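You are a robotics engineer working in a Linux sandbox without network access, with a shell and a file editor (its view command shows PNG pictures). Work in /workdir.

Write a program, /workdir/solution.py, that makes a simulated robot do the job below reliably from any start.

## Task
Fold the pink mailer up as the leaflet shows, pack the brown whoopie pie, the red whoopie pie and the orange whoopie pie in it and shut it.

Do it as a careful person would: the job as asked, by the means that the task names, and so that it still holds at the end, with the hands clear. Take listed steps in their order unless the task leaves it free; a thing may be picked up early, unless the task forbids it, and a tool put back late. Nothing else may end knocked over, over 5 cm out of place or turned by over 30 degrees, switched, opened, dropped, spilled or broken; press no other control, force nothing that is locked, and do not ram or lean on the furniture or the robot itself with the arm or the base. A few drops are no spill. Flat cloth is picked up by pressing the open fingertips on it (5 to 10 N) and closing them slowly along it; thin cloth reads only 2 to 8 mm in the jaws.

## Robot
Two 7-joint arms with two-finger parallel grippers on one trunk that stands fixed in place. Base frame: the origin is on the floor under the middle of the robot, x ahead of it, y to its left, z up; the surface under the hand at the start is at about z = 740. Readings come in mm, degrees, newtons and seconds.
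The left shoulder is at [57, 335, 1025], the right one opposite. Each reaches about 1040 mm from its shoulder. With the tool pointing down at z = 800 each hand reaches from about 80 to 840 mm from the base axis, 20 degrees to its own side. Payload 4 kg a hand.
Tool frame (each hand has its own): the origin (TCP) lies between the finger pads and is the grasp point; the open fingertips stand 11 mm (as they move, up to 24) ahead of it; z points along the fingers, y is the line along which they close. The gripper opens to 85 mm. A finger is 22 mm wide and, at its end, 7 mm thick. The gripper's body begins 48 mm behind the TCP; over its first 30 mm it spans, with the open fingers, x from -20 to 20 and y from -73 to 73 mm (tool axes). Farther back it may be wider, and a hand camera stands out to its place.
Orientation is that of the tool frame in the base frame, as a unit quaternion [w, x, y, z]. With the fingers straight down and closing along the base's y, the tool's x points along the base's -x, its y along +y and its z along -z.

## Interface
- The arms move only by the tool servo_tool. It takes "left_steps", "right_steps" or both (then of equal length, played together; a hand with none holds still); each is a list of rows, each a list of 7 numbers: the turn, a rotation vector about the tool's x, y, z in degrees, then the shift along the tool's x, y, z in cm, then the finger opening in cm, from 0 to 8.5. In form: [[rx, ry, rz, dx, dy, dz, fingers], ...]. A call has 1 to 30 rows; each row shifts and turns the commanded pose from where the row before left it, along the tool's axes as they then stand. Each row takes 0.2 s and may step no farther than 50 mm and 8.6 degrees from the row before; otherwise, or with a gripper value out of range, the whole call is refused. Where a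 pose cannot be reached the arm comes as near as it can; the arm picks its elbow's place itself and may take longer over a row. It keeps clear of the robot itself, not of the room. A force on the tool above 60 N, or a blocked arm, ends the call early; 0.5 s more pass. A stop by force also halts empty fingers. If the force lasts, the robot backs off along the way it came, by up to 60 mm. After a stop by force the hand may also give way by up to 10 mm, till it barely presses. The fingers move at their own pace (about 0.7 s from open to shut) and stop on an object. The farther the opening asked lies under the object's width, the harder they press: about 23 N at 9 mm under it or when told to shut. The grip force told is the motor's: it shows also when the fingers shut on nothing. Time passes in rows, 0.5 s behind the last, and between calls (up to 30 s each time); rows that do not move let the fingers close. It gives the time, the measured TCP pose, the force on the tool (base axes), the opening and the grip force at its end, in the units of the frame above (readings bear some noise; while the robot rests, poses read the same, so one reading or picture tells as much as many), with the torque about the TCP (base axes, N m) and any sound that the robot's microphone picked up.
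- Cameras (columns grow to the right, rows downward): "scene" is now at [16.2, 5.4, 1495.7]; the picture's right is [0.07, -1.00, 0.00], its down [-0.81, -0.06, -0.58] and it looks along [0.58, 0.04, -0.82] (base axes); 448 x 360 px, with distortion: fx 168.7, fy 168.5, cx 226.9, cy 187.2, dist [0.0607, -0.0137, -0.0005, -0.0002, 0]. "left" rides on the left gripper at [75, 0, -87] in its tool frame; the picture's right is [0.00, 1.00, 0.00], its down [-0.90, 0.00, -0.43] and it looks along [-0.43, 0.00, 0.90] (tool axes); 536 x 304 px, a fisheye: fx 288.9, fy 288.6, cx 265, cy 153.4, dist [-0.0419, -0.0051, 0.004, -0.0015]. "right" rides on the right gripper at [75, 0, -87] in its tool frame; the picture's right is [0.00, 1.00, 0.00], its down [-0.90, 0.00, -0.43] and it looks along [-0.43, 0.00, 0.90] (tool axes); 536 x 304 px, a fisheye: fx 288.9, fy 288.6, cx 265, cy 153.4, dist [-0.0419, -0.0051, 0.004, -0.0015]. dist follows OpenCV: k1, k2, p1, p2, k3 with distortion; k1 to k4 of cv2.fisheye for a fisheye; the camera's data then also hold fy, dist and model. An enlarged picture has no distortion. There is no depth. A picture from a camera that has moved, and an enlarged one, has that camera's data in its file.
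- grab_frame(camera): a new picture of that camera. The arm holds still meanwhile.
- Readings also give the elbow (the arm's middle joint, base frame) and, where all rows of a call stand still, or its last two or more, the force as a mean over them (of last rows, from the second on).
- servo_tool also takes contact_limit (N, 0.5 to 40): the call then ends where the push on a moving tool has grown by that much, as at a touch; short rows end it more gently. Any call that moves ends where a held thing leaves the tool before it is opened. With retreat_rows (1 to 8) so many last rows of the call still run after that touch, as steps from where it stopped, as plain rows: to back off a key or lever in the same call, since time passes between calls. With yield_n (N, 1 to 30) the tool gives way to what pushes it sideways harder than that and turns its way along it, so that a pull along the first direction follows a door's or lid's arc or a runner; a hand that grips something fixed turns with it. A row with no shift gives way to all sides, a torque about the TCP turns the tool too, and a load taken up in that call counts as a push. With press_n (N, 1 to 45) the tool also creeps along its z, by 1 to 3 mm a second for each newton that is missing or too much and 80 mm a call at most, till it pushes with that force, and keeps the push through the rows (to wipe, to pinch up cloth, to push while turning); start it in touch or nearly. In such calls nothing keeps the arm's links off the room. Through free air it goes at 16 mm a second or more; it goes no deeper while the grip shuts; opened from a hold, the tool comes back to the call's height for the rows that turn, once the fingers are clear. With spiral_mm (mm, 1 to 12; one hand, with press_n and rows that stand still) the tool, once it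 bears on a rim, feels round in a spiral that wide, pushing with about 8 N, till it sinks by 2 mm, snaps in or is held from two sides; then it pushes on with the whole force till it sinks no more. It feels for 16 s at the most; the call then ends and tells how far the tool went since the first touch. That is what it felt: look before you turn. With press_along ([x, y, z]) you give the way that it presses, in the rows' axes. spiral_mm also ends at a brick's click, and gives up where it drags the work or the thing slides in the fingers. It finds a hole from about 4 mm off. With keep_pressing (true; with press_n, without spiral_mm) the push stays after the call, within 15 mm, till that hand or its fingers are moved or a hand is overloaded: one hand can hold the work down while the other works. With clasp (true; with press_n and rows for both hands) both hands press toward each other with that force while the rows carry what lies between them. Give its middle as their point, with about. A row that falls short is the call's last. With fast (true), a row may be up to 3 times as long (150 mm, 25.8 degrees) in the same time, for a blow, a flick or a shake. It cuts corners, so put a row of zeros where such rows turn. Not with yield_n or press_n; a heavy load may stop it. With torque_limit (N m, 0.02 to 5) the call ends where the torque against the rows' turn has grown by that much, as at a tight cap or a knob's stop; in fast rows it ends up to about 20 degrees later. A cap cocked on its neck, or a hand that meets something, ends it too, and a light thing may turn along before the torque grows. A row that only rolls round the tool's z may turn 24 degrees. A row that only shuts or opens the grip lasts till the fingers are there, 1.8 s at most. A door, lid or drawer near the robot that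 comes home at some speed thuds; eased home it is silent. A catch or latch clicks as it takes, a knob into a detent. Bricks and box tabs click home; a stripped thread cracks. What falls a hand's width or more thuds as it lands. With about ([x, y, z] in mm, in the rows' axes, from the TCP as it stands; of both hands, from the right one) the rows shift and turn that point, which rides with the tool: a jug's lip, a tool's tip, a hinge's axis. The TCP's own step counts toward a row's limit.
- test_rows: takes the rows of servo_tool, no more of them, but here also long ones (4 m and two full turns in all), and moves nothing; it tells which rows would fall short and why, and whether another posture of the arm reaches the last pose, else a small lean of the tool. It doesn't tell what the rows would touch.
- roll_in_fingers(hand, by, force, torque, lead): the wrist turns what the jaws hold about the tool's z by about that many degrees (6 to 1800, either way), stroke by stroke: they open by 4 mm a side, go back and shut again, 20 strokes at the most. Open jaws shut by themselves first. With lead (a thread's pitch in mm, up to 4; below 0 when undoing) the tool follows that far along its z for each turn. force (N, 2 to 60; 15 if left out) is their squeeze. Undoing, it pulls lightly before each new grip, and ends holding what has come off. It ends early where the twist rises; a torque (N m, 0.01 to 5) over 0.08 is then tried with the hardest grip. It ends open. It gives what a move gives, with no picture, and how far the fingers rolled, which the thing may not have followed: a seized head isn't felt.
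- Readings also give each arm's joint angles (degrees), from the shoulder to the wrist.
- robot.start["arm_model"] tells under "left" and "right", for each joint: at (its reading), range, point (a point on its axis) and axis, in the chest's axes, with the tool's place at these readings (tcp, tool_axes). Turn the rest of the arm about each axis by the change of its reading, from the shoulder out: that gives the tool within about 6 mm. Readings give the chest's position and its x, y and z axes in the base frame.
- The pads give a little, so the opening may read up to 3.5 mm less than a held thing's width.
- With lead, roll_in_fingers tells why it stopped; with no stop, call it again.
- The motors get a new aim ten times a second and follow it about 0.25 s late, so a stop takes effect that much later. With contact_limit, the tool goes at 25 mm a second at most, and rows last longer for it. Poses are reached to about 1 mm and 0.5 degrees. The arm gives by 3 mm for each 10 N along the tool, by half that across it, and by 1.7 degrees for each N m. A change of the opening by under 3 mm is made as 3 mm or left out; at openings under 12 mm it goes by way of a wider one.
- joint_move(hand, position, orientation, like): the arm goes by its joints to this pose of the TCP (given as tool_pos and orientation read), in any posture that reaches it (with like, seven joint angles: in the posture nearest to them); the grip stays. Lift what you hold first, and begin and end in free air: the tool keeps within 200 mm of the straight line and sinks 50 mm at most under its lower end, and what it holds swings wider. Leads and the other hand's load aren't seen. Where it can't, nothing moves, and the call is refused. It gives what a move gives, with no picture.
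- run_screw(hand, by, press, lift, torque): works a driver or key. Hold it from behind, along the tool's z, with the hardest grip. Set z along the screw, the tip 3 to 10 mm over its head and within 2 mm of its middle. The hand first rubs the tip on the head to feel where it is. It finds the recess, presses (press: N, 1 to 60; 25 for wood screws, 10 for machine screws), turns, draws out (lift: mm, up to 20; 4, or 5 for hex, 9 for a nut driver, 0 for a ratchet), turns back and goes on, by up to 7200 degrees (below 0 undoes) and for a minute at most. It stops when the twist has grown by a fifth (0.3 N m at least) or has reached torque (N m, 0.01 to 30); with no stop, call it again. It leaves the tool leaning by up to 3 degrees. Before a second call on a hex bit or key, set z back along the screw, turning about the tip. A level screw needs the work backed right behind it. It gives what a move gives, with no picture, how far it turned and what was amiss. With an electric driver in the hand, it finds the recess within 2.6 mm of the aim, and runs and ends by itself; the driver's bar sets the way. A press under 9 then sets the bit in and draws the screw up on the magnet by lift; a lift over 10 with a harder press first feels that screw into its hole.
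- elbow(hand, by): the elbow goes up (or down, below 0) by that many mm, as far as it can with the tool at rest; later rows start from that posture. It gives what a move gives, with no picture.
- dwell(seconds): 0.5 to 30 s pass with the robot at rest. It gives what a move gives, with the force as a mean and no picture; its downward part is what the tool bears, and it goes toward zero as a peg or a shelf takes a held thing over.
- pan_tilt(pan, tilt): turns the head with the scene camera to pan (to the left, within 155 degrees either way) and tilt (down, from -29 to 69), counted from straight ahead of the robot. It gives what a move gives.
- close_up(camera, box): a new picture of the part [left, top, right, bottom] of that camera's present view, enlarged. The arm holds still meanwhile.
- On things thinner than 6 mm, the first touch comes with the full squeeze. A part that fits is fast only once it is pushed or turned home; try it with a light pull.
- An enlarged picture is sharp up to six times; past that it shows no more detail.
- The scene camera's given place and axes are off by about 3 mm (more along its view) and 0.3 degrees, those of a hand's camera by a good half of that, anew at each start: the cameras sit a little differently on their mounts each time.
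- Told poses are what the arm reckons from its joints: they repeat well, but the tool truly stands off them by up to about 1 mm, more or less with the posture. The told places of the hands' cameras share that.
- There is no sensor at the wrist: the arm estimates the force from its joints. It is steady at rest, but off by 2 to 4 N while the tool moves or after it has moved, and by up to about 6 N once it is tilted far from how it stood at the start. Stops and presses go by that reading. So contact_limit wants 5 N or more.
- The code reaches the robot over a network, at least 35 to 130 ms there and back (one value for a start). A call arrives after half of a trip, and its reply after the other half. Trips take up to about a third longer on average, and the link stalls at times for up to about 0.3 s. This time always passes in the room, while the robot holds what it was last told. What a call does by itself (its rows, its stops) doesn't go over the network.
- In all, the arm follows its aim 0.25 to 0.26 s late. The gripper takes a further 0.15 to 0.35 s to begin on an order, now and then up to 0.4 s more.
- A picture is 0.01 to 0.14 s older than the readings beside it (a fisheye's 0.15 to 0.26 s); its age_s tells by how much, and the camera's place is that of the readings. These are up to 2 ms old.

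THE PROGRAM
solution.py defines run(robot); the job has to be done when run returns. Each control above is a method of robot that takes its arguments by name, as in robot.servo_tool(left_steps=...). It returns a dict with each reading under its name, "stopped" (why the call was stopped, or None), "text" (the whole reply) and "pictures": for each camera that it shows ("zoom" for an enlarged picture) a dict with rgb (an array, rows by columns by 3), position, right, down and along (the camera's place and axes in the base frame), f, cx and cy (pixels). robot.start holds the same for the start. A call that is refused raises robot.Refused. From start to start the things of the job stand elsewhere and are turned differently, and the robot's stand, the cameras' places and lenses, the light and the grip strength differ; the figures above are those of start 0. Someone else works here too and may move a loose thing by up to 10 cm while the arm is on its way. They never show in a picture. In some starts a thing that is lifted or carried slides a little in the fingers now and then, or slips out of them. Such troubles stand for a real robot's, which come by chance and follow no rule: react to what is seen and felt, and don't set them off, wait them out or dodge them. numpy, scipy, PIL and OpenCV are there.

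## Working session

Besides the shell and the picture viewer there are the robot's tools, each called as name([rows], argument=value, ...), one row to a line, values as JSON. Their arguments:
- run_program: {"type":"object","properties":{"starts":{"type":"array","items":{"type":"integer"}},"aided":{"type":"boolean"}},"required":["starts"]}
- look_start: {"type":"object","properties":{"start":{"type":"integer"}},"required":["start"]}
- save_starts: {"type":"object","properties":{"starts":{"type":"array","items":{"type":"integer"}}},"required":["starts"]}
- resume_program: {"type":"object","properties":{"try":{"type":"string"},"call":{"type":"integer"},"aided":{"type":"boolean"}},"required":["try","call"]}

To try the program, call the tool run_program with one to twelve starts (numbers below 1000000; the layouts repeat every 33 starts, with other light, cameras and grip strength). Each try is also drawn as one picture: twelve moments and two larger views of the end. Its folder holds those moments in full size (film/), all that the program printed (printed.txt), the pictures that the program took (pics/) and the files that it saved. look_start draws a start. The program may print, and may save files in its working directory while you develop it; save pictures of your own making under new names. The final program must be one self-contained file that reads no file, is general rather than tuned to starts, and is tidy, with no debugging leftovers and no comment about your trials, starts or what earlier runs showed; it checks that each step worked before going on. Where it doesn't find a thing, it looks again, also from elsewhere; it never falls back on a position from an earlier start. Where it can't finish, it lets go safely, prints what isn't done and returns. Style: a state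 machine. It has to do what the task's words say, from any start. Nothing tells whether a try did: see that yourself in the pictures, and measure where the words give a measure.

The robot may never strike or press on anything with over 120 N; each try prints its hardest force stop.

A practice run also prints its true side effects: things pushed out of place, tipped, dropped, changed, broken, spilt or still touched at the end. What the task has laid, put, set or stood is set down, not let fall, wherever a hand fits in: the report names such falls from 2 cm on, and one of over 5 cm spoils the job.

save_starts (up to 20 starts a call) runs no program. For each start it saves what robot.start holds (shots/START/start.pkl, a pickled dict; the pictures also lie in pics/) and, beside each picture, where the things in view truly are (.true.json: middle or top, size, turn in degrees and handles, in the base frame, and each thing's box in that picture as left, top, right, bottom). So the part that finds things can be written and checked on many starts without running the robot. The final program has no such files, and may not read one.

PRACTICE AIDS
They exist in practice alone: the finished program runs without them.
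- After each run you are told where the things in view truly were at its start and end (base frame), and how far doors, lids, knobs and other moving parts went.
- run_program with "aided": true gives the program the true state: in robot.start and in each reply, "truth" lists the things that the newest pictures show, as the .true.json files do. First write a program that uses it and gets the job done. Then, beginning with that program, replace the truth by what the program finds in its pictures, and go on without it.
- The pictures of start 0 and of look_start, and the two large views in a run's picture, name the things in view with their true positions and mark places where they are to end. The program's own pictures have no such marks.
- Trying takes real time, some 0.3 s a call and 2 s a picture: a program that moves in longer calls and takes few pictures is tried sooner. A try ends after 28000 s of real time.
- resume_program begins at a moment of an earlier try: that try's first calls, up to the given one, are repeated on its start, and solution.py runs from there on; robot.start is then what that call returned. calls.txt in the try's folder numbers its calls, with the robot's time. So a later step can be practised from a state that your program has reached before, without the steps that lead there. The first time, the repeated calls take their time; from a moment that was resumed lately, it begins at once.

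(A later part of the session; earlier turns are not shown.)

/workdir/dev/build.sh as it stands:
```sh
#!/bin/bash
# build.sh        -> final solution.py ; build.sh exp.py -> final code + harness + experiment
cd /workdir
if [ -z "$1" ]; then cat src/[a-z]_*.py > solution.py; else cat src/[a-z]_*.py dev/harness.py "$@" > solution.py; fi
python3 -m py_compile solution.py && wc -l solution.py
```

```bash
cd /workdir && cat dev/none.py; cat dev/lg.sh; dev/build.sh dev/none.py
```

```text
#!/bin/bash
# lg.sh RUN FROMPATTERN [N] : log lines from a pattern on, shortened
f=$(ls -d /workdir/runs/$1*|head -1)/log.txt
awk -v p="$2" 'index($0,p){on=1} on' $f | head -${3:-40} | cut -c1-${4:-170}
1933 solution.py
```

run_program(starts=[66,67,69,74,75,77,78,81], aided=true)

```text
start 66: the program ran to its end; ended at 818 s after 453 calls; force stops 0; side effects: none; picture: runs/069_start66/film.png
truly, at the start (base frame, mm): pink mailer middle [477.0, -134.0, 741.0], turned -120.0 degrees; brown whoopie pie middle [563.0, 235.0, 766.0], turned -23.0 degrees; pink mailer inside top [480.0, -136.0, 743.0], turned -120.0 degrees; red whoopie pie middle [646.0, 220.0, 766.0], turned -10.0 degrees; orange whoopie pie middle [729.0, 206.0, 766.0], turned 4.0 degrees; pink mailer back wall middle [547.0, -174.0, 741.0], turned to -0.0 degrees (shut 90.0, open 0.0); pink mailer right back ear middle [485.0, -280.0, 741.0], turned to 0.0 degrees (shut 90.0, open 0.0); pink mailer right outer wall middle [411.0, -249.0, 741.0], turned to -0.0 degrees (shut 90.0, open 0.0); pink mailer lid middle [615.0, -213.0, 741.0], turned to -0.0 degrees (shut 90.0, open 0.0); pink mailer right lid wing middle [559.0, -312.0, 741.0], turned to 0.0 degrees (shut 90.0, open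 0.0); pink mailer right wall top middle [395.0, -277.0, 741.0], turned to -0.0 degrees (shut 90.0, open 0.0); pink mailer front wall middle [407.0, -94.0, 741.0], turned to 0.0 degrees (shut 90.0, open 0.0); pink mailer right front ear middle [347.0, -201.0, 741.0], turned to -0.0 degrees (shut 90.0, open 0.0); pink mailer right inner wall middle [379.0, -305.0, 741.0], turned to -0.0 degrees (shut 90.0, open 0.0); pink mailer left back ear middle [606.0, -67.0, 741.0], turned to 0.0 degrees (shut 90.0, open 0.0); pink mailer tuck flap middle [681.0, -251.0, 741.0], turned to -0.0 degrees (shut 90.0, open 0.0)
truly, at the end (base frame, mm): pink mailer middle [503.0, -176.0, 741.0], turned -94.0 degrees; pink mailer inside top [507.0, -176.0, 743.0], turned -94.0 degrees; pink mailer right wall top middle [496.0, -276.0, 800.0], turned to 89.8 degrees (shut 90.0, open 0.0); pink mailer right front ear middle [467.0, -274.0, 769.0], turned to 89.4 degrees (shut 90.0, open 0.0); pink mailer right outer wall middle [496.0, -279.0, 771.0], turned to 89.5 degrees (shut 90.0, open 0.0); pink mailer right lid wing middle [498.0, -267.0, 777.0], turned to 93.5 degrees (shut 90.0, open 0.0); pink mailer right inner wall middle [496.0, -272.0, 771.0], turned to 89.5 degrees (shut 90.0, open 0.0); pink mailer lid middle [504.0, -176.0, 798.0], turned to 90.8 degrees (shut 90.0, open 0.0); pink mailer front wall middle [452.0, -172.0, 770.0], turned to 89.6 degrees (shut 90.0, open 0.0); pink mailer tuck flap middle [455.0, -173.0, 771.0], turned to 88.7 degrees (shut 90.0, open 0.0); berry cream round middle [630.0, 334.0, 750.0], turned 74.0 degrees; pink mailer back wall middle [554.0, -180.0, 771.0], turned to 90.8 degrees (shut 90.0, open 0.0); vanilla cream round middle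 [654.0, 414.0, 750.0], turned 74.0 degrees; pink mailer left wall top middle [510.0, -76.0, 800.0], turned to 88.2 degrees (shut 90.0, open 0.0); pink mailer left lid wing middle [511.0, -86.0, 777.0], turned to 93.0 degrees (shut 90.0, open 0.0); pink mailer left front ear middle [481.0, -74.0, 769.0], turned to 89.4 degrees (shut 90.0, open 0.0)
truly, parts that move: pink mailer back wall turns from 90 (shut) to 0 (open) degrees: -0 at the start, -0.3 to 159.2 on the way, 90.8 at the end; pink mailer right back ear turns from 90 (shut) to 0 (open) degrees: 0 at the start, -72.5 to 146.8 on the way, 89.4 at the end; pink mailer right outer wall turns from 90 (shut) to 0 (open) degrees: -0 at the start, -0 to 90.4 on the way, 89.5 at the end; pink mailer lid turns from 90 (shut) to 0 (open) degrees: -0 at the start, -46.1 to 90.8 on the way, 90.8 at the end; pink mailer right lid wing turns from 90 (shut) to 0 (open) degrees: 0 at the start, 0 to 157.6 on the way, 93.5 at the end; pink mailer right wall top turns from 90 (shut) to 0 (open) degrees: -0 at the start, -0 to 99.3 on the way, 89.8 at the end; pink mailer front wall turns from 90 (shut) to 0 (open) degrees: 0 at the start, -2.5 to 157.3 on the way, 89.6 at the end; pink mailer right front ear turns from 90 (shut) to 0 (open) degrees: -0 at the start, -66.5 to 147.9 on the way, 89.4 at the end
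The mailer is folded up, packed and shut.

start 67: the program ran to its end; ended at 906 s after 491 calls; force stops 0; side effects: none; picture: runs/069_start67/film.png
truly, at the start (base frame, mm): pink mailer middle [478.0, -78.0, 741.0], turned -103.0 degrees; brown whoopie pie middle [677.0, 278.0, 766.0], turned -99.0 degrees; pink mailer inside top [482.0, -79.0, 743.0], turned -103.0 degrees; red whoopie pie middle [685.0, 194.0, 766.0], turned -85.0 degrees; orange whoopie pie middle [693.0, 110.0, 766.0], turned -71.0 degrees; pink mailer right back ear middle [528.0, -215.0, 741.0], turned to 0.0 degrees (shut 90.0, open 0.0); pink mailer right outer wall middle [449.0, -207.0, 741.0], turned to -0.0 degrees (shut 90.0, open 0.0); pink mailer right wall top middle [442.0, -239.0, 741.0], turned to -0.0 degrees (shut 90.0, open 0.0); pink mailer back wall middle [557.0, -96.0, 741.0], turned to -0.0 degrees (shut 90.0, open 0.0); pink mailer right lid wing middle [609.0, -224.0, 741.0], turned to 0.0 degrees (shut 90.0, open 0.0); pink mailer right inner wall middle [434.0, -270.0, 741.0], turned to -0.0 degrees (shut 90.0, open 0.0); pink mailer right front ear middle [374.0, -180.0, 741.0], turned to -0.0 degrees (shut 90.0, open 0.0); pink mailer lid middle [634.0, -114.0, 741.0], turned to -0.0 degrees (shut 90.0, open 0.0); pink mailer front wall middle [400.0, -60.0, 741.0], turned to 0.0 degrees (shut 90.0, open 0.0); pink mailer tuck flap middle [707.0, -131.0, 741.0], turned to -0.0 degrees (shut 90.0, open 0.0); pink mailer left back ear middle [583.0, 23.0, 741.0], turned to 0.0 degrees (shut 90.0, open 0.0)
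truly, at the end (base frame, mm): pink mailer middle [504.0, -173.0, 741.0], turned -91.0 degrees; pink mailer inside top [508.0, -173.0, 743.0], turned -91.0 degrees; pink mailer right wall top middle [502.0, -274.0, 800.0], turned to 90.1 degrees (shut 90.0, open 0.0); pink mailer right front ear middle [473.0, -273.0, 769.0], turned to 89.4 degrees (shut 90.0, open 0.0); pink mailer right outer wall middle [502.0, -277.0, 771.0], turned to 89.5 degrees (shut 90.0, open 0.0); pink mailer right lid wing middle [504.0, -264.0, 776.0], turned to 94.2 degrees (shut 90.0, open 0.0); pink mailer right inner wall middle [502.0, -270.0, 771.0], turned to 89.2 degrees (shut 90.0, open 0.0); pink mailer front wall middle [452.0, -173.0, 770.0], turned to 89.5 degrees (shut 90.0, open 0.0); pink mailer lid middle [504.0, -173.0, 797.0], turned to 91.5 degrees (shut 90.0, open 0.0); pink mailer tuck flap middle [455.0, -173.0, 770.0], turned to 88.0 degrees (shut 90.0, open 0.0); pink mailer back wall middle [555.0, -174.0, 771.0], turned to 90.9 degrees (shut 90.0, open 0.0); berry cream round middle [670.0, 428.0, 750.0], turned 90.0 degrees; vanilla cream round middle [671.0, 512.0, 750.0], turned 90.0 degrees; pink mailer left wall top middle [505.0, -73.0, 800.0], turned to 83.7 degrees (shut 90.0, open 0.0); pink mailer left front ear middle [476.0, -73.0, 769.0], turned to 89.4 degrees (shut 90.0, open 0.0)
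truly, parts that move: pink mailer right back ear turns from 90 (shut) to 0 (open) degrees: 0 at the start, -71.2 to 146.3 on the way, 89.4 at the end; pink mailer right outer wall turns from 90 (shut) to 0 (open) degrees: -0 at the start, -0 to 90.4 on the way, 89.5 at the end; pink mailer right wall top turns from 90 (shut) to 0 (open) degrees: -0 at the start, -0 to 99.4 on the way, 90.1 at the end; pink mailer back wall turns from 90 (shut) to 0 (open) degrees: -0 at the start, -0.2 to 158.8 on the way, 90.9 at the end; pink mailer right lid wing turns from 90 (shut) to 0 (open) degrees: 0 at the start, 0 to 158.5 on the way, 94.2 at the end; pink mailer right inner wall turns from 90 (shut) to 0 (open) degrees: -0 at the start, -0 to 109.7 on the way, 89.2 at the end; pink mailer right front ear turns from 90 (shut) to 0 (open) degrees: -0 at the start, -67 to 150.8 on the way, 89.4 at the end; pink mailer lid turns from 90 (shut) to 0 (open) degrees: -0 at the start, -45.6 to 91.5 on the way, 91.5 at the end
Could not lock the right side: the right tab has not clicked into its slot
The mailer is folded up, packed and shut.

start 69: the program ran to its end; ended at 825 s after 479 calls; force stops 0; side effects: none; picture: runs/069_start69/film.png
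truly, at the start (base frame, mm): pink mailer middle [462.0, -62.0, 741.0], turned -93.0 degrees; brown whoopie pie middle [711.0, 137.0, 766.0], turned 81.0 degrees; pink mailer inside top [466.0, -63.0, 743.0], turned -93.0 degrees; red whoopie pie middle [704.0, 221.0, 766.0], turned 95.0 degrees; orange whoopie pie middle [698.0, 305.0, 766.0], turned 109.0 degrees; pink mailer back wall middle [542.0, -67.0, 741.0], turned to -0.0 degrees (shut 90.0, open 0.0); pink mailer right back ear middle [533.0, -189.0, 741.0], turned to 0.0 degrees (shut 90.0, open 0.0); pink mailer right outer wall middle [454.0, -195.0, 741.0], turned to -0.0 degrees (shut 90.0, open 0.0); pink mailer right lid wing middle [614.0, -185.0, 741.0], turned to 0.0 degrees (shut 90.0, open 0.0); pink mailer lid middle [621.0, -72.0, 741.0], turned to -0.0 degrees (shut 90.0, open 0.0); pink mailer right wall top middle [452.0, -227.0, 741.0], turned to -0.0 degrees (shut 90.0, open 0.0); pink mailer right inner wall middle [450.0, -258.0, 741.0], turned to -0.0 degrees (shut 90.0, open 0.0); pink mailer right front ear middle [375.0, -180.0, 741.0], turned to -0.0 degrees (shut 90.0, open 0.0); pink mailer front wall middle [381.0, -58.0, 741.0], turned to 0.0 degrees (shut 90.0, open 0.0); pink mailer left inner wall middle [473.0, 134.0, 741.0], turned to -0.0 degrees (shut 90.0, open 0.0); pink mailer tuck flap middle [696.0, -76.0, 741.0], turned to -0.0 degrees (shut 90.0, open 0.0)
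truly, at the end (base frame, mm): pink mailer middle [501.0, -179.0, 741.0], turned -95.0 degrees; pink mailer inside top [505.0, -179.0, 743.0], turned -95.0 degrees; pink mailer right wall top middle [493.0, -278.0, 799.0], turned to 91.1 degrees (shut 90.0, open 0.0); pink mailer right front ear middle [464.0, -276.0, 769.0], turned to 89.4 degrees (shut 90.0, open 0.0); pink mailer right outer wall middle [493.0, -282.0, 771.0], turned to 89.5 degrees (shut 90.0, open 0.0); pink mailer right lid wing middle [495.0, -269.0, 776.0], turned to 93.1 degrees (shut 90.0, open 0.0); pink mailer right inner wall middle [493.0, -275.0, 771.0], turned to 88.2 degrees (shut 90.0, open 0.0); pink mailer lid middle [502.0, -179.0, 797.0], turned to 91.5 degrees (shut 90.0, open 0.0); pink mailer front wall middle [450.0, -174.0, 770.0], turned to 89.4 degrees (shut 90.0, open 0.0); pink mailer tuck flap middle [453.0, -175.0, 769.0], turned to 88.0 degrees (shut 90.0, open 0.0); pink mailer back wall middle [552.0, -183.0, 771.0], turned to 91.0 degrees (shut 90.0, open 0.0); berry cream round middle [670.0, 478.0, 750.0], turned 90.0 degrees; pink mailer left wall top middle [509.0, -79.0, 800.0], turned to 88.4 degrees (shut 90.0, open 0.0); pink mailer left lid wing middle [510.0, -88.0, 776.0], turned to 92.8 degrees (shut 90.0, open 0.0); pink mailer left front ear middle [480.0, -76.0, 769.0], turned to 89.4 degrees (shut 90.0, open 0.0); vanilla cream round middle [671.0, 562.0, 750.0], turned 90.0 degrees
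truly, parts that move: pink mailer back wall turns from 90 (shut) to 0 (open) degrees: -0 at the start, -0.4 to 159.7 on the way, 91 at the end; pink mailer right back ear turns from 90 (shut) to 0 (open) degrees: 0 at the start, -74 to 147.3 on the way, 89.4 at the end; pink mailer right outer wall turns from 90 (shut) to 0 (open) degrees: -0 at the start, -0 to 90.4 on the way, 89.5 at the end; pink mailer right lid wing turns from 90 (shut) to 0 (open) degrees: 0 at the start, 0 to 157 on the way, 93.1 at the end; pink mailer lid turns from 90 (shut) to 0 (open) degrees: -0 at the start, -48.8 to 91.5 on the way, 91.5 at the end; pink mailer right wall top turns from 90 (shut) to 0 (open) degrees: -0 at the start, -0 to 99.4 on the way, 91.1 at the end; pink mailer right inner wall turns from 90 (shut) to 0 (open) degrees: -0 at the start, -0 to 109.5 on the way, 88.2 at the end; pink mailer right front ear turns from 90 (shut) to 0 (open) degrees: -0 at the start, -63.7 to 149.3 on the way, 89.4 at the end
Could not pack the orange pie: the pie is not in the fingers
The mailer is folded up, packed and shut.

start 74: the program ran to its end; ended at 795 s after 454 calls; force stops 0; side effects: none; picture: runs/069_start74/film.png
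truly, at the start (base frame, mm): pink mailer middle [595.0, -217.0, 741.0], turned -58.0 degrees; brown whoopie pie middle [543.0, 159.0, 766.0], turned -11.0 degrees; pink mailer inside top [598.0, -215.0, 743.0], turned -58.0 degrees; red whoopie pie middle [627.0, 164.0, 766.0], turned 3.0 degrees; orange whoopie pie middle [710.0, 169.0, 766.0], turned 17.0 degrees; pink mailer left front ear middle [463.0, -156.0, 741.0], turned to -0.0 degrees (shut 90.0, open 0.0); pink mailer front wall middle [527.0, -260.0, 741.0], turned to 0.0 degrees (shut 90.0, open 0.0); pink mailer left outer wall middle [524.0, -105.0, 741.0], turned to -0.0 degrees (shut 90.0, open 0.0); pink mailer left wall top middle [507.0, -78.0, 741.0], turned to -0.0 degrees (shut 90.0, open 0.0); serving board middle [627.0, 164.0, 745.0], turned 3.0 degrees; pink mailer left inner wall middle [490.0, -51.0, 741.0], turned to -0.0 degrees (shut 90.0, open 0.0); pink mailer left back ear middle [597.0, -72.0, 741.0], turned to 0.0 degrees (shut 90.0, open 0.0); pink mailer back wall middle [663.0, -174.0, 741.0], turned to -0.0 degrees (shut 90.0, open 0.0); pink mailer right front ear middle [593.0, -363.0, 741.0], turned to -0.0 degrees (shut 90.0, open 0.0); pink mailer right outer wall middle [665.0, -330.0, 741.0], turned to -0.0 degrees (shut 90.0, open 0.0); pink mailer left lid wing middle [670.0, -37.0, 741.0], turned to 0.0 degrees (shut 90.0, open 0.0)
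truly, at the end (base frame, mm): pink mailer middle [496.0, -174.0, 741.0], turned -94.0 degrees; pink mailer inside top [500.0, -174.0, 743.0], turned -94.0 degrees; pink mailer right wall top middle [489.0, -274.0, 799.0], turned to 91.5 degrees (shut 90.0, open 0.0); pink mailer right front ear middle [460.0, -272.0, 769.0], turned to 89.4 degrees (shut 90.0, open 0.0); pink mailer right outer wall middle [489.0, -277.0, 771.0], turned to 89.5 degrees (shut 90.0, open 0.0); pink mailer right lid wing middle [491.0, -265.0, 776.0], turned to 93.3 degrees (shut 90.0, open 0.0); pink mailer right inner wall middle [489.0, -270.0, 771.0], turned to 87.8 degrees (shut 90.0, open 0.0); pink mailer lid middle [496.0, -174.0, 797.0], turned to 91.5 degrees (shut 90.0, open 0.0); pink mailer front wall middle [444.0, -170.0, 770.0], turned to 89.5 degrees (shut 90.0, open 0.0); pink mailer tuck flap middle [447.0, -171.0, 770.0], turned to 88.0 degrees (shut 90.0, open 0.0); pink mailer back wall middle [547.0, -177.0, 771.0], turned to 91.0 degrees (shut 90.0, open 0.0); pink mailer left wall top middle [502.0, -74.0, 800.0], turned to 87.9 degrees (shut 90.0, open 0.0); pink mailer left lid wing middle [503.0, -83.0, 776.0], turned to 91.7 degrees (shut 90.0, open 0.0); pink mailer left front ear middle [473.0, -72.0, 769.0], turned to 89.4 degrees (shut 90.0, open 0.0)
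truly, parts that move: pink mailer left front ear turns from 90 (shut) to 0 (open) degrees: -0 at the start, -68.5 to 149 on the way, 89.4 at the end; pink mailer front wall turns from 90 (shut) to 0 (open) degrees: 0 at the start, -2.7 to 157.9 on the way, 89.5 at the end; pink mailer left outer wall turns from 90 (shut) to 0 (open) degrees: -0 at the start, -0 to 90.4 on the way, 89.5 at the end; pink mailer left wall top turns from 90 (shut) to 0 (open) degrees: -0 at the start, -0 to 98.4 on the way, 87.9 at the end; pink mailer left inner wall turns from 90 (shut) to 0 (open) degrees: -0 at the start, -0 to 109.3 on the way, 91.3 at the end; pink mailer left back ear turns from 90 (shut) to 0 (open) degrees: 0 at the start, -71.4 to 145.3 on the way, 89.4 at the end; pink mailer back wall turns from 90 (shut) to 0 (open) degrees: -0 at the start, -0.3 to 158.9 on the way, 91 at the end; pink mailer right front ear turns from 90 (shut) to 0 (open) degrees: -0 at the start, -68.5 to 149.1 on the way, 89.4 at the end
The mailer is folded up, packed and shut.

start 75: the program ran to its end; ended at 867 s after 475 calls; force stops 0; side effects: none; picture: runs/069_start75/film.png
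truly, at the start (base frame, mm): pink mailer middle [566.0, -262.0, 742.0], turned -91.0 degrees; brown whoopie pie middle [705.0, 147.0, 766.0], turned 134.0 degrees; pink mailer inside top [570.0, -262.0, 743.0], turned -91.0 degrees; red whoopie pie middle [634.0, 192.0, 766.0], turned 148.0 degrees; orange whoopie pie middle [563.0, 237.0, 766.0], turned 162.0 degrees; serving board middle [634.0, 192.0, 745.0], turned 148.0 degrees; pink mailer front wall middle [485.0, -260.0, 742.0], turned to -0.0 degrees (shut 90.0, open 0.0); pink mailer left front ear middle [489.0, -138.0, 742.0], turned to -0.0 degrees (shut 90.0, open 0.0); pink mailer left outer wall middle [568.0, -129.0, 742.0], turned to -0.0 degrees (shut 90.0, open 0.0); pink mailer right front ear middle [484.0, -383.0, 742.0], turned to -0.0 degrees (shut 90.0, open 0.0); pink mailer left wall top middle [569.0, -97.0, 742.0], turned to -0.0 degrees (shut 90.0, open 0.0); pink mailer back wall middle [646.0, -263.0, 742.0], turned to -0.0 degrees (shut 90.0, open 0.0); pink mailer right outer wall middle [563.0, -394.0, 742.0], turned to -0.0 degrees (shut 90.0, open 0.0); pink mailer left back ear middle [647.0, -141.0, 742.0], turned to 0.0 degrees (shut 90.0, open 0.0); pink mailer left inner wall middle [569.0, -65.0, 742.0], turned to -0.0 degrees (shut 90.0, open 0.0); pink mailer right wall top middle [563.0, -426.0, 742.0], turned to -0.0 degrees (shut 90.0, open 0.0)
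truly, at the end (base frame, mm): pink mailer middle [504.0, -175.0, 741.0], turned -93.0 degrees; pink mailer inside top [508.0, -176.0, 743.0], turned -93.0 degrees; pink mailer right wall top middle [499.0, -275.0, 799.0], turned to 92.6 degrees (shut 90.0, open 0.0); pink mailer right outer wall middle [498.0, -279.0, 771.0], turned to 89.5 degrees (shut 90.0, open 0.0); pink mailer right lid wing middle [500.0, -266.0, 777.0], turned to 92.7 degrees (shut 90.0, open 0.0); pink mailer right inner wall middle [499.0, -272.0, 771.0], turned to 86.7 degrees (shut 90.0, open 0.0); pink mailer lid middle [504.0, -175.0, 798.0], turned to 91.1 degrees (shut 90.0, open 0.0); pink mailer front wall middle [452.0, -173.0, 770.0], turned to 89.5 degrees (shut 90.0, open 0.0); pink mailer tuck flap middle [455.0, -173.0, 770.0], turned to 88.4 degrees (shut 90.0, open 0.0); pink mailer back wall middle [555.0, -178.0, 771.0], turned to 90.9 degrees (shut 90.0, open 0.0); pink mailer left wall top middle [509.0, -75.0, 800.0], turned to 84.9 degrees (shut 90.0, open 0.0); pink mailer left lid wing middle [510.0, -85.0, 777.0], turned to 93.5 degrees (shut 90.0, open 0.0); pink mailer left front ear middle [480.0, -74.0, 769.0], turned to 89.4 degrees (shut 90.0, open 0.0)
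truly, parts that move: pink mailer front wall turns from 90 (shut) to 0 (open) degrees: -0 at the start, -2.5 to 156 on the way, 89.5 at the end; pink mailer left front ear turns from 90 (shut) to 0 (open) degrees: -0 at the start, -62.3 to 148.3 on the way, 89.4 at the end; pink mailer left outer wall turns from 90 (shut) to 0 (open) degrees: -0 at the start, -0 to 90.4 on the way, 89.5 at the end; pink mailer right front ear turns from 90 (shut) to 0 (open) degrees: -0 at the start, -62.3 to 150.3 on the way, 89.4 at the end; pink mailer left wall top turns from 90 (shut) to 0 (open) degrees: -0 at the start, -0 to 98.1 on the way, 84.9 at the end; pink mailer back wall turns from 90 (shut) to 0 (open) degrees: -0 at the start, -0.3 to 159.4 on the way, 90.9 at the end; pink mailer right outer wall turns from 90 (shut) to 0 (open) degrees: -0 at the start, -0 to 90.4 on the way, 89.5 at the end; pink mailer left back ear turns from 90 (shut) to 0 (open) degrees: 0 at the start, -73 to 146.3 on the way, 89.4 at the end
Could not roll the right side in: the crease of the right outer panel rests at 51 degrees
The mailer is folded up, packed and shut.

start 77: the program ran to its end; ended at 846 s after 477 calls; force stops 0; side effects: none; picture: runs/069_start77/film.png
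truly, at the start (base frame, mm): pink mailer middle [519.0, -106.0, 742.0], turned -113.0 degrees; brown whoopie pie middle [571.0, 154.0, 769.0], turned 18.0 degrees; pink mailer inside top [522.0, -108.0, 743.0], turned -113.0 degrees; red whoopie pie middle [642.0, 198.0, 768.0], turned 32.0 degrees; orange whoopie pie middle [713.0, 243.0, 767.0], turned 46.0 degrees; pink mailer back wall middle [593.0, -138.0, 742.0], turned to -0.1 degrees (shut 90.0, open 0.0); pink mailer right outer wall middle [467.0, -228.0, 742.0], turned to -0.0 degrees (shut 90.0, open 0.0); pink mailer right back ear middle [544.0, -250.0, 742.0], turned to -0.0 degrees (shut 90.0, open 0.0); pink mailer front wall middle [445.0, -75.0, 741.0], turned to 0.0 degrees (shut 90.0, open 0.0); pink mailer right wall top middle [454.0, -258.0, 742.0], turned to -0.0 degrees (shut 90.0, open 0.0); pink mailer right front ear middle [398.0, -188.0, 741.0], turned to -0.0 degrees (shut 90.0, open 0.0); pink mailer lid middle [665.0, -168.0, 742.0], turned to -0.0 degrees (shut 90.0, open 0.0); pink mailer right lid wing middle [622.0, -273.0, 742.0], turned to -0.0 degrees (shut 90.0, open 0.0); pink mailer right inner wall middle [442.0, -287.0, 742.0], turned to -0.0 degrees (shut 90.0, open 0.0); pink mailer left back ear middle [639.0, -24.0, 742.0], turned to -0.0 degrees (shut 90.0, open 0.0); pink mailer left outer wall middle [570.0, 16.0, 742.0], turned to 0.0 degrees (shut 90.0, open 0.0)
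truly, at the end (base frame, mm): pink mailer middle [510.0, -174.0, 741.0], turned -93.0 degrees; pink mailer inside top [514.0, -174.0, 743.0], turned -93.0 degrees; pink mailer right wall top middle [504.0, -274.0, 799.0], turned to 94.1 degrees (shut 90.0, open 0.0); pink mailer right outer wall middle [504.0, -277.0, 771.0], turned to 89.5 degrees (shut 90.0, open 0.0); pink mailer right lid wing middle [506.0, -264.0, 776.0], turned to 94.1 degrees (shut 90.0, open 0.0); pink mailer right inner wall middle [504.0, -270.0, 771.0], turned to 85.2 degrees (shut 90.0, open 0.0); pink mailer lid middle [510.0, -174.0, 798.0], turned to 91.4 degrees (shut 90.0, open 0.0); pink mailer front wall middle [458.0, -171.0, 770.0], turned to 89.6 degrees (shut 90.0, open 0.0); pink mailer tuck flap middle [461.0, -171.0, 770.0], turned to 88.2 degrees (shut 90.0, open 0.0); pink mailer back wall middle [561.0, -177.0, 771.0], turned to 90.8 degrees (shut 90.0, open 0.0); berry cream round middle [671.0, 428.0, 750.0], turned 90.0 degrees; vanilla cream round middle [672.0, 512.0, 750.0], turned 90.0 degrees; pink mailer left wall top middle [515.0, -74.0, 800.0], turned to 88.4 degrees (shut 90.0, open 0.0); pink mailer left lid wing middle [516.0, -83.0, 777.0], turned to 92.8 degrees (shut 90.0, open 0.0)
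truly, parts that move: pink mailer back wall turns from 90 (shut) to 0 (open) degrees: -0.1 at the start, -0.2 to 159.5 on the way, 90.8 at the end; pink mailer right outer wall turns from 90 (shut) to 0 (open) degrees: -0 at the start, -0 to 90.4 on the way, 89.5 at the end; pink mailer right back ear turns from 90 (shut) to 0 (open) degrees: -0 at the start, -73.3 to 146.5 on the way, 89.5 at the end; pink mailer front wall turns from 90 (shut) to 0 (open) degrees: 0 at the start, -2.5 to 157.2 on the way, 89.6 at the end; pink mailer right wall top turns from 90 (shut) to 0 (open) degrees: -0 at the start, -0 to 99.4 on the way, 94.1 at the end; pink mailer right front ear turns from 90 (shut) to 0 (open) degrees: -0 at the start, -66.1 to 149.4 on the way, 89.4 at the end; pink mailer lid turns from 90 (shut) to 0 (open) degrees: -0 at the start, -47.6 to 91.4 on the way, 91.4 at the end; pink mailer right lid wing turns from 90 (shut) to 0 (open) degrees: -0 at the start, -0 to 158.2 on the way, 94.1 at the end
The mailer is folded up, packed and shut.

start 78: the program ran to its end; ended at 807 s after 457 calls; force stops 0; side effects: none; picture: runs/069_start78/film.png
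truly, at the start (base frame, mm): pink mailer middle [478.0, -150.0, 742.0], turned -124.0 degrees; brown whoopie pie middle [553.0, 142.0, 766.0], turned 12.0 degrees; pink mailer inside top [482.0, -153.0, 743.0], turned -124.0 degrees; red whoopie pie middle [628.0, 178.0, 766.0], turned 26.0 degrees; orange whoopie pie middle [704.0, 215.0, 766.0], turned 40.0 degrees; pink mailer back wall middle [545.0, -195.0, 742.0], turned to -0.0 degrees (shut 90.0, open 0.0); pink mailer right back ear middle [476.0, -296.0, 742.0], turned to -0.0 degrees (shut 90.0, open 0.0); pink mailer right outer wall middle [404.0, -260.0, 742.0], turned to -0.0 degrees (shut 90.0, open 0.0); pink mailer lid middle [611.0, -239.0, 742.0], turned to -0.0 degrees (shut 90.0, open 0.0); pink mailer right lid wing middle [548.0, -333.0, 742.0], turned to -0.0 degrees (shut 90.0, open 0.0); pink mailer front wall middle [412.0, -106.0, 742.0], turned to -0.0 degrees (shut 90.0, open 0.0); pink mailer right wall top middle [386.0, -287.0, 742.0], turned to -0.0 degrees (shut 90.0, open 0.0); serving board middle [628.0, 178.0, 745.0], turned 26.0 degrees; pink mailer right front ear middle [344.0, -208.0, 742.0], turned to -0.0 degrees (shut 90.0, open 0.0); pink mailer left back ear middle [612.0, -93.0, 742.0], turned to 0.0 degrees (shut 90.0, open 0.0); pink mailer right inner wall middle [369.0, -313.0, 742.0], turned to -0.0 degrees (shut 90.0, open 0.0)
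truly, at the end (base frame, mm): pink mailer middle [503.0, -175.0, 741.0], turned -93.0 degrees; pink mailer inside top [507.0, -175.0, 743.0], turned -93.0 degrees; pink mailer right wall top middle [497.0, -275.0, 799.0], turned to 94.1 degrees (shut 90.0, open 0.0); pink mailer right outer wall middle [497.0, -278.0, 771.0], turned to 89.5 degrees (shut 90.0, open 0.0); pink mailer right lid wing middle [499.0, -265.0, 777.0], turned to 93.9 degrees (shut 90.0, open 0.0); pink mailer right inner wall middle [498.0, -271.0, 771.0], turned to 85.2 degrees (shut 90.0, open 0.0); pink mailer lid middle [504.0, -175.0, 798.0], turned to 91.3 degrees (shut 90.0, open 0.0); pink mailer front wall middle [451.0, -172.0, 770.0], turned to 89.6 degrees (shut 90.0, open 0.0); pink mailer tuck flap middle [454.0, -172.0, 770.0], turned to 88.2 degrees (shut 90.0, open 0.0); pink mailer back wall middle [554.0, -178.0, 771.0], turned to 90.8 degrees (shut 90.0, open 0.0); berry cream round middle [670.0, 428.0, 750.0], turned 90.0 degrees; vanilla cream round middle [671.0, 512.0, 750.0], turned 90.0 degrees; pink mailer left wall top middle [509.0, -75.0, 800.0], turned to 83.4 degrees (shut 90.0, open 0.0); pink mailer left lid wing middle [509.0, -84.0, 777.0], turned to 92.8 degrees (shut 90.0, open 0.0); pink mailer left front ear middle [480.0, -73.0, 769.0], turned to 89.4 degrees (shut 90.0, open 0.0)
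truly, parts that move: pink mailer back wall turns from 90 (shut) to 0 (open) degrees: -0 at the start, -0.2 to 159.2 on the way, 90.8 at the end; pink mailer right back ear turns from 90 (shut) to 0 (open) degrees: -0 at the start, -72.5 to 146.2 on the way, 89.5 at the end; pink mailer right outer wall turns from 90 (shut) to 0 (open) degrees: -0 at the start, -0 to 90.4 on the way, 89.5 at the end; pink mailer lid turns from 90 (shut) to 0 (open) degrees: -0 at the start, -47.6 to 91.3 on the way, 91.3 at the end; pink mailer right lid wing turns from 90 (shut) to 0 (open) degrees: -0 at the start, -0 to 158.2 on the way, 93.9 at the end; pink mailer front wall turns from 90 (shut) to 0 (open) degrees: -0 at the start, -2.4 to 156.8 on the way, 89.6 at the end; pink mailer right wall top turns from 90 (shut) to 0 (open) degrees: -0 at the start, -0 to 99.1 on the way, 94.1 at the end; pink mailer right front ear turns from 90 (shut) to 0 (open) degrees: -0 at the start, -64.7 to 148.4 on the way, 89.4 at the end
The mailer is folded up, packed and shut.

start 81: the program ran to its end; ended at 952 s after 530 calls; force stops 0; side effects: none; picture: runs/069_start81/film.png
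truly, at the start (base frame, mm): pink mailer middle [647.0, -191.0, 742.0], turned 163.0 degrees; brown whoopie pie middle [713.0, 123.0, 766.0], turned 123.0 degrees; pink mailer inside top [646.0, -195.0, 743.0], turned 163.0 degrees; red whoopie pie middle [651.0, 181.0, 766.0], turned 137.0 degrees; orange whoopie pie middle [590.0, 238.0, 766.0], turned 151.0 degrees; serving board middle [651.0, 181.0, 745.0], turned 137.0 degrees; pink mailer right back ear middle [508.0, -232.0, 742.0], turned to -0.0 degrees (shut 90.0, open 0.0); pink mailer right outer wall middle [520.0, -153.0, 742.0], turned to -0.1 degrees (shut 90.0, open 0.0); pink mailer right wall top middle [489.0, -144.0, 742.0], turned to -0.0 degrees (shut 90.0, open 0.0); pink mailer right lid wing middle [493.0, -312.0, 742.0], turned to -0.0 degrees (shut 90.0, open 0.0); pink mailer right inner wall middle [459.0, -135.0, 742.0], turned to 0.0 degrees (shut 90.0, open 0.0); pink mailer back wall middle [624.0, -268.0, 742.0], turned to -0.1 degrees (shut 90.0, open 0.0); pink mailer right front ear middle [553.0, -80.0, 742.0], turned to -0.0 degrees (shut 90.0, open 0.0); pink mailer lid middle [602.0, -344.0, 742.0], turned to -0.0 degrees (shut 90.0, open 0.0); pink mailer front wall middle [670.0, -114.0, 742.0], turned to -0.0 degrees (shut 90.0, open 0.0); pink mailer tuck flap middle [581.0, -416.0, 741.0], turned to 0.0 degrees (shut 90.0, open 0.0)
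truly, at the end (base frame, mm): pink mailer middle [498.0, -176.0, 741.0], turned -92.0 degrees; pink mailer inside top [502.0, -176.0, 743.0], turned -92.0 degrees; pink mailer right wall top middle [495.0, -276.0, 800.0], turned to 89.3 degrees (shut 90.0, open 0.0); pink mailer right front ear middle [465.0, -275.0, 769.0], turned to 89.4 degrees (shut 90.0, open 0.0); pink mailer right outer wall middle [495.0, -279.0, 771.0], turned to 89.5 degrees (shut 90.0, open 0.0); pink mailer right lid wing middle [496.0, -267.0, 776.0], turned to 90.4 degrees (shut 90.0, open 0.0); pink mailer right inner wall middle [495.0, -272.0, 771.0], turned to 90.0 degrees (shut 90.0, open 0.0); pink mailer lid middle [499.0, -176.0, 798.0], turned to 91.4 degrees (shut 90.0, open 0.0); pink mailer front wall middle [446.0, -174.0, 770.0], turned to 89.6 degrees (shut 90.0, open 0.0); pink mailer tuck flap middle [449.0, -174.0, 770.0], turned to 88.2 degrees (shut 90.0, open 0.0); pink mailer back wall middle [549.0, -177.0, 771.0], turned to 90.8 degrees (shut 90.0, open 0.0); berry cream round middle [670.0, 428.0, 750.0], turned 90.0 degrees; vanilla cream round middle [671.0, 512.0, 750.0], turned 90.0 degrees; pink mailer left wall top middle [501.0, -75.0, 800.0], turned to 83.7 degrees (shut 90.0, open 0.0); pink mailer left lid wing middle [502.0, -85.0, 777.0], turned to 92.7 degrees (shut 90.0, open 0.0); pink mailer left front ear middle [472.0, -75.0, 769.0], turned to 89.4 degrees (shut 90.0, open 0.0)
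truly, parts that move: pink mailer right back ear turns from 90 (shut) to 0 (open) degrees: -0 at the start, -71.4 to 146.6 on the way, 89.4 at the end; pink mailer right outer wall turns from 90 (shut) to 0 (open) degrees: -0.1 at the start, -0.1 to 90.4 on the way, 89.5 at the end; pink mailer right wall top turns from 90 (shut) to 0 (open) degrees: -0 at the start, -0 to 99.2 on the way, 89.3 at the end; pink mailer right lid wing turns from 90 (shut) to 0 (open) degrees: -0 at the start, -0 to 156.2 on the way, 90.4 at the end; pink mailer right inner wall turns from 90 (shut) to 0 (open) degrees: 0 at the start, 0 to 109.9 on the way, 90 at the end; pink mailer back wall turns from 90 (shut) to 0 (open) degrees: -0.1 at the start, -0.2 to 158.8 on the way, 90.8 at the end; pink mailer right front ear turns from 90 (shut) to 0 (open) degrees: -0 at the start, -68.2 to 150.5 on the way, 89.4 at the end; pink mailer lid turns from 90 (shut) to 0 (open) degrees: -0 at the start, -47.5 to 91.4 on the way, 91.4 at the end
Could not roll the right side in: the crease of the right outer panel rests at 51 degrees
Could not pack the red pie: the pie is not in the fingers
The mailer is folded up, packed and shut.
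```

```bash
cd /workdir && dev/lg.sh 069_start75 "== raise the right side" 16 200; echo; dev/lg.sh 069_start81 "== raise the right side" 16 200; echo; dev/lg.sh 069_start67 "== raise the right side" 16 200
```

```text
207 t380 == raise the right side
   218 t403 look 509 -173 -89.8 mv 2 err -0.1 -0.2 -0.3 Lt 90/85 Li 90/94
   232 t424 look 510 -174 -89.8 mv 1 err 0.7 -0.1 -0.3 Lt 90/85 Li 90/94 Ro 15/16 Rt 9/9 Ri 9/8
   240 t450 look 510 -175 -90.2 mv 2 err 0.2 0.1 -0.2 Lt 90/85 Li 90/94 Ro 50/51 Rt 35/38 Ri 6/2
240 t450 == roll the right side in
   243 t450 look 510 -175 -90.2 mv 0 err 0.2 0.1 -0.2 Lt 90/85 Li 90/94 Ri 6/2
   257 t480 look 511 -176 -90.2 mv 1 err -0.1 -0.0 -0.2 Lt 90/85 Li 90/94 Ro 51/? Rt 57/56 Ri 26/52
PRINT Could not roll the right side in: the crease of the right outer panel rests at 51 degrees
   267 t524 withdraw []  
267 t524 == roll the right side in
   270 t524 look 508 -173 -90.1 mv 5 err 0.6 0.1 -0.1 Lt 90/85 Ro 52/52 Rt 59/56 Ri 47/52
   280 t541 look 508 -174 -90.2 mv 1 err 0.1 0.5 -0.2 Lt 90/85 Li 90/94 Rt 60/56
   294 t572 look 509 -175 -90.2 mv 2 err 0.4 -0.1 -0.2 Lt 90/85 Li 90/94 Ro 90/90 Rt 82/77 Ri 90/102
294 t572 == lock the right side
   call 297 servo_tool ['heard: click']
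298 t578 == bring the box near the pies

238 t424 == raise the right side
   249 t446 look 510 -173 -90.3 mv 1 err 1.1 0.8 -0.3 Li 90/96
   263 t467 look 511 -173 -90.3 mv 1 err 1.1 0.6 -0.3 Li 90/96 Ro 13/14 Rt 11/11 Ri 9/9
   271 t493 look 512 -174 -90.5 mv 1 err 0.9 0.8 -0.5 Li 90/96 Ro 50/? Rt 38/37 Ri 4/3
271 t493 == roll the right side in
   274 t493 look 512 -174 -90.4 mv 0 err 0.9 0.8 -0.4 Li 90/96
   call 280 servo_tool ['stopped in row 9 (right hand): the held thing left the tool; the commanded pose is now the measured one']
   288 t524 look 512 -175 -90.4 mv 1 err 1.4 0.7 -0.4 Li 90/95 Ro 51/? Rt 59/56 Ri 23/49
PRINT Could not roll the right side in: the crease of the right outer panel rests at 51 degrees
   298 t562 withdraw []  
298 t562 == roll the right side in
   301 t562 look 509 -171 -90.4 mv 5 err 0.7 0.5 -0.4 Ro 51/52 Rt 63/56 Ri 42/49
   311 t581 look 509 -172 -90.5 mv 1 err 1.3 0.5 -0.5 Li 90/95 Rt 64/56
   325 t614 look 511 -174 -90.5 mv 2 err 1.6 0.4 -0.0 Li 90/95 Ro 90/90 Rt 87/76 Ri 90/103
325 t614 == lock the right side
   call 328 servo_tool ['heard: click']

222 t411 == raise the right side
   233 t434 look 509 -169 -88.5 mv 1 err -0.0 0.9 0.3 Lt 92/84 Li 90/95
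   247 t456 look 510 -170 -88.5 mv 1 err 1.0 1.2 0.4 Lt 92/84 Li 90/95 Ro 16/17 Rt 10/9 Ri 6/8
   255 t482 look 511 -170 -88.6 mv 1 err 0.7 0.7 0.3 Lt 92/84 Li 90/95 Ro 49/? Rt 44/37 Ri -3/2
255 t482 == roll the right side in
   258 t482 look 511 -170 -88.6 mv 0 err 0.8 0.7 0.2 Lt 92/84 Li 90/95 Rt 45/37 Ri -3/2
   272 t514 look 511 -171 -88.6 mv 1 err 0.3 0.8 0.2 Lt 92/84 Li 90/95 Ro 96/? Rt 90/56 Ri 90/50 Rfe 84/89
272 t514 == lock the right side
PRINT Could not lock the right side: the right tab has not clicked into its slot
   286 t556 withdraw []  
286 t556 == lock the right side
   289 t556 look 508 -168 -88.5 mv 5 err 1.2 0.9 0.4 Ro 96/51 Rt 90/56 Ri 90/50 Rfe 84/89
   299 t573 look 509 -169 -88.5 mv 1 err 0.9 1.2 0.4 Lt 92/84 Li 90/95 Rt 90/56
   call 313 servo_tool ['heard: click']
314 t610 == bring the box near the pies
   323 t626 look 510 -169 -88.7 mv 1 err 0.7 0.5 0.2 Lt 92/84
```

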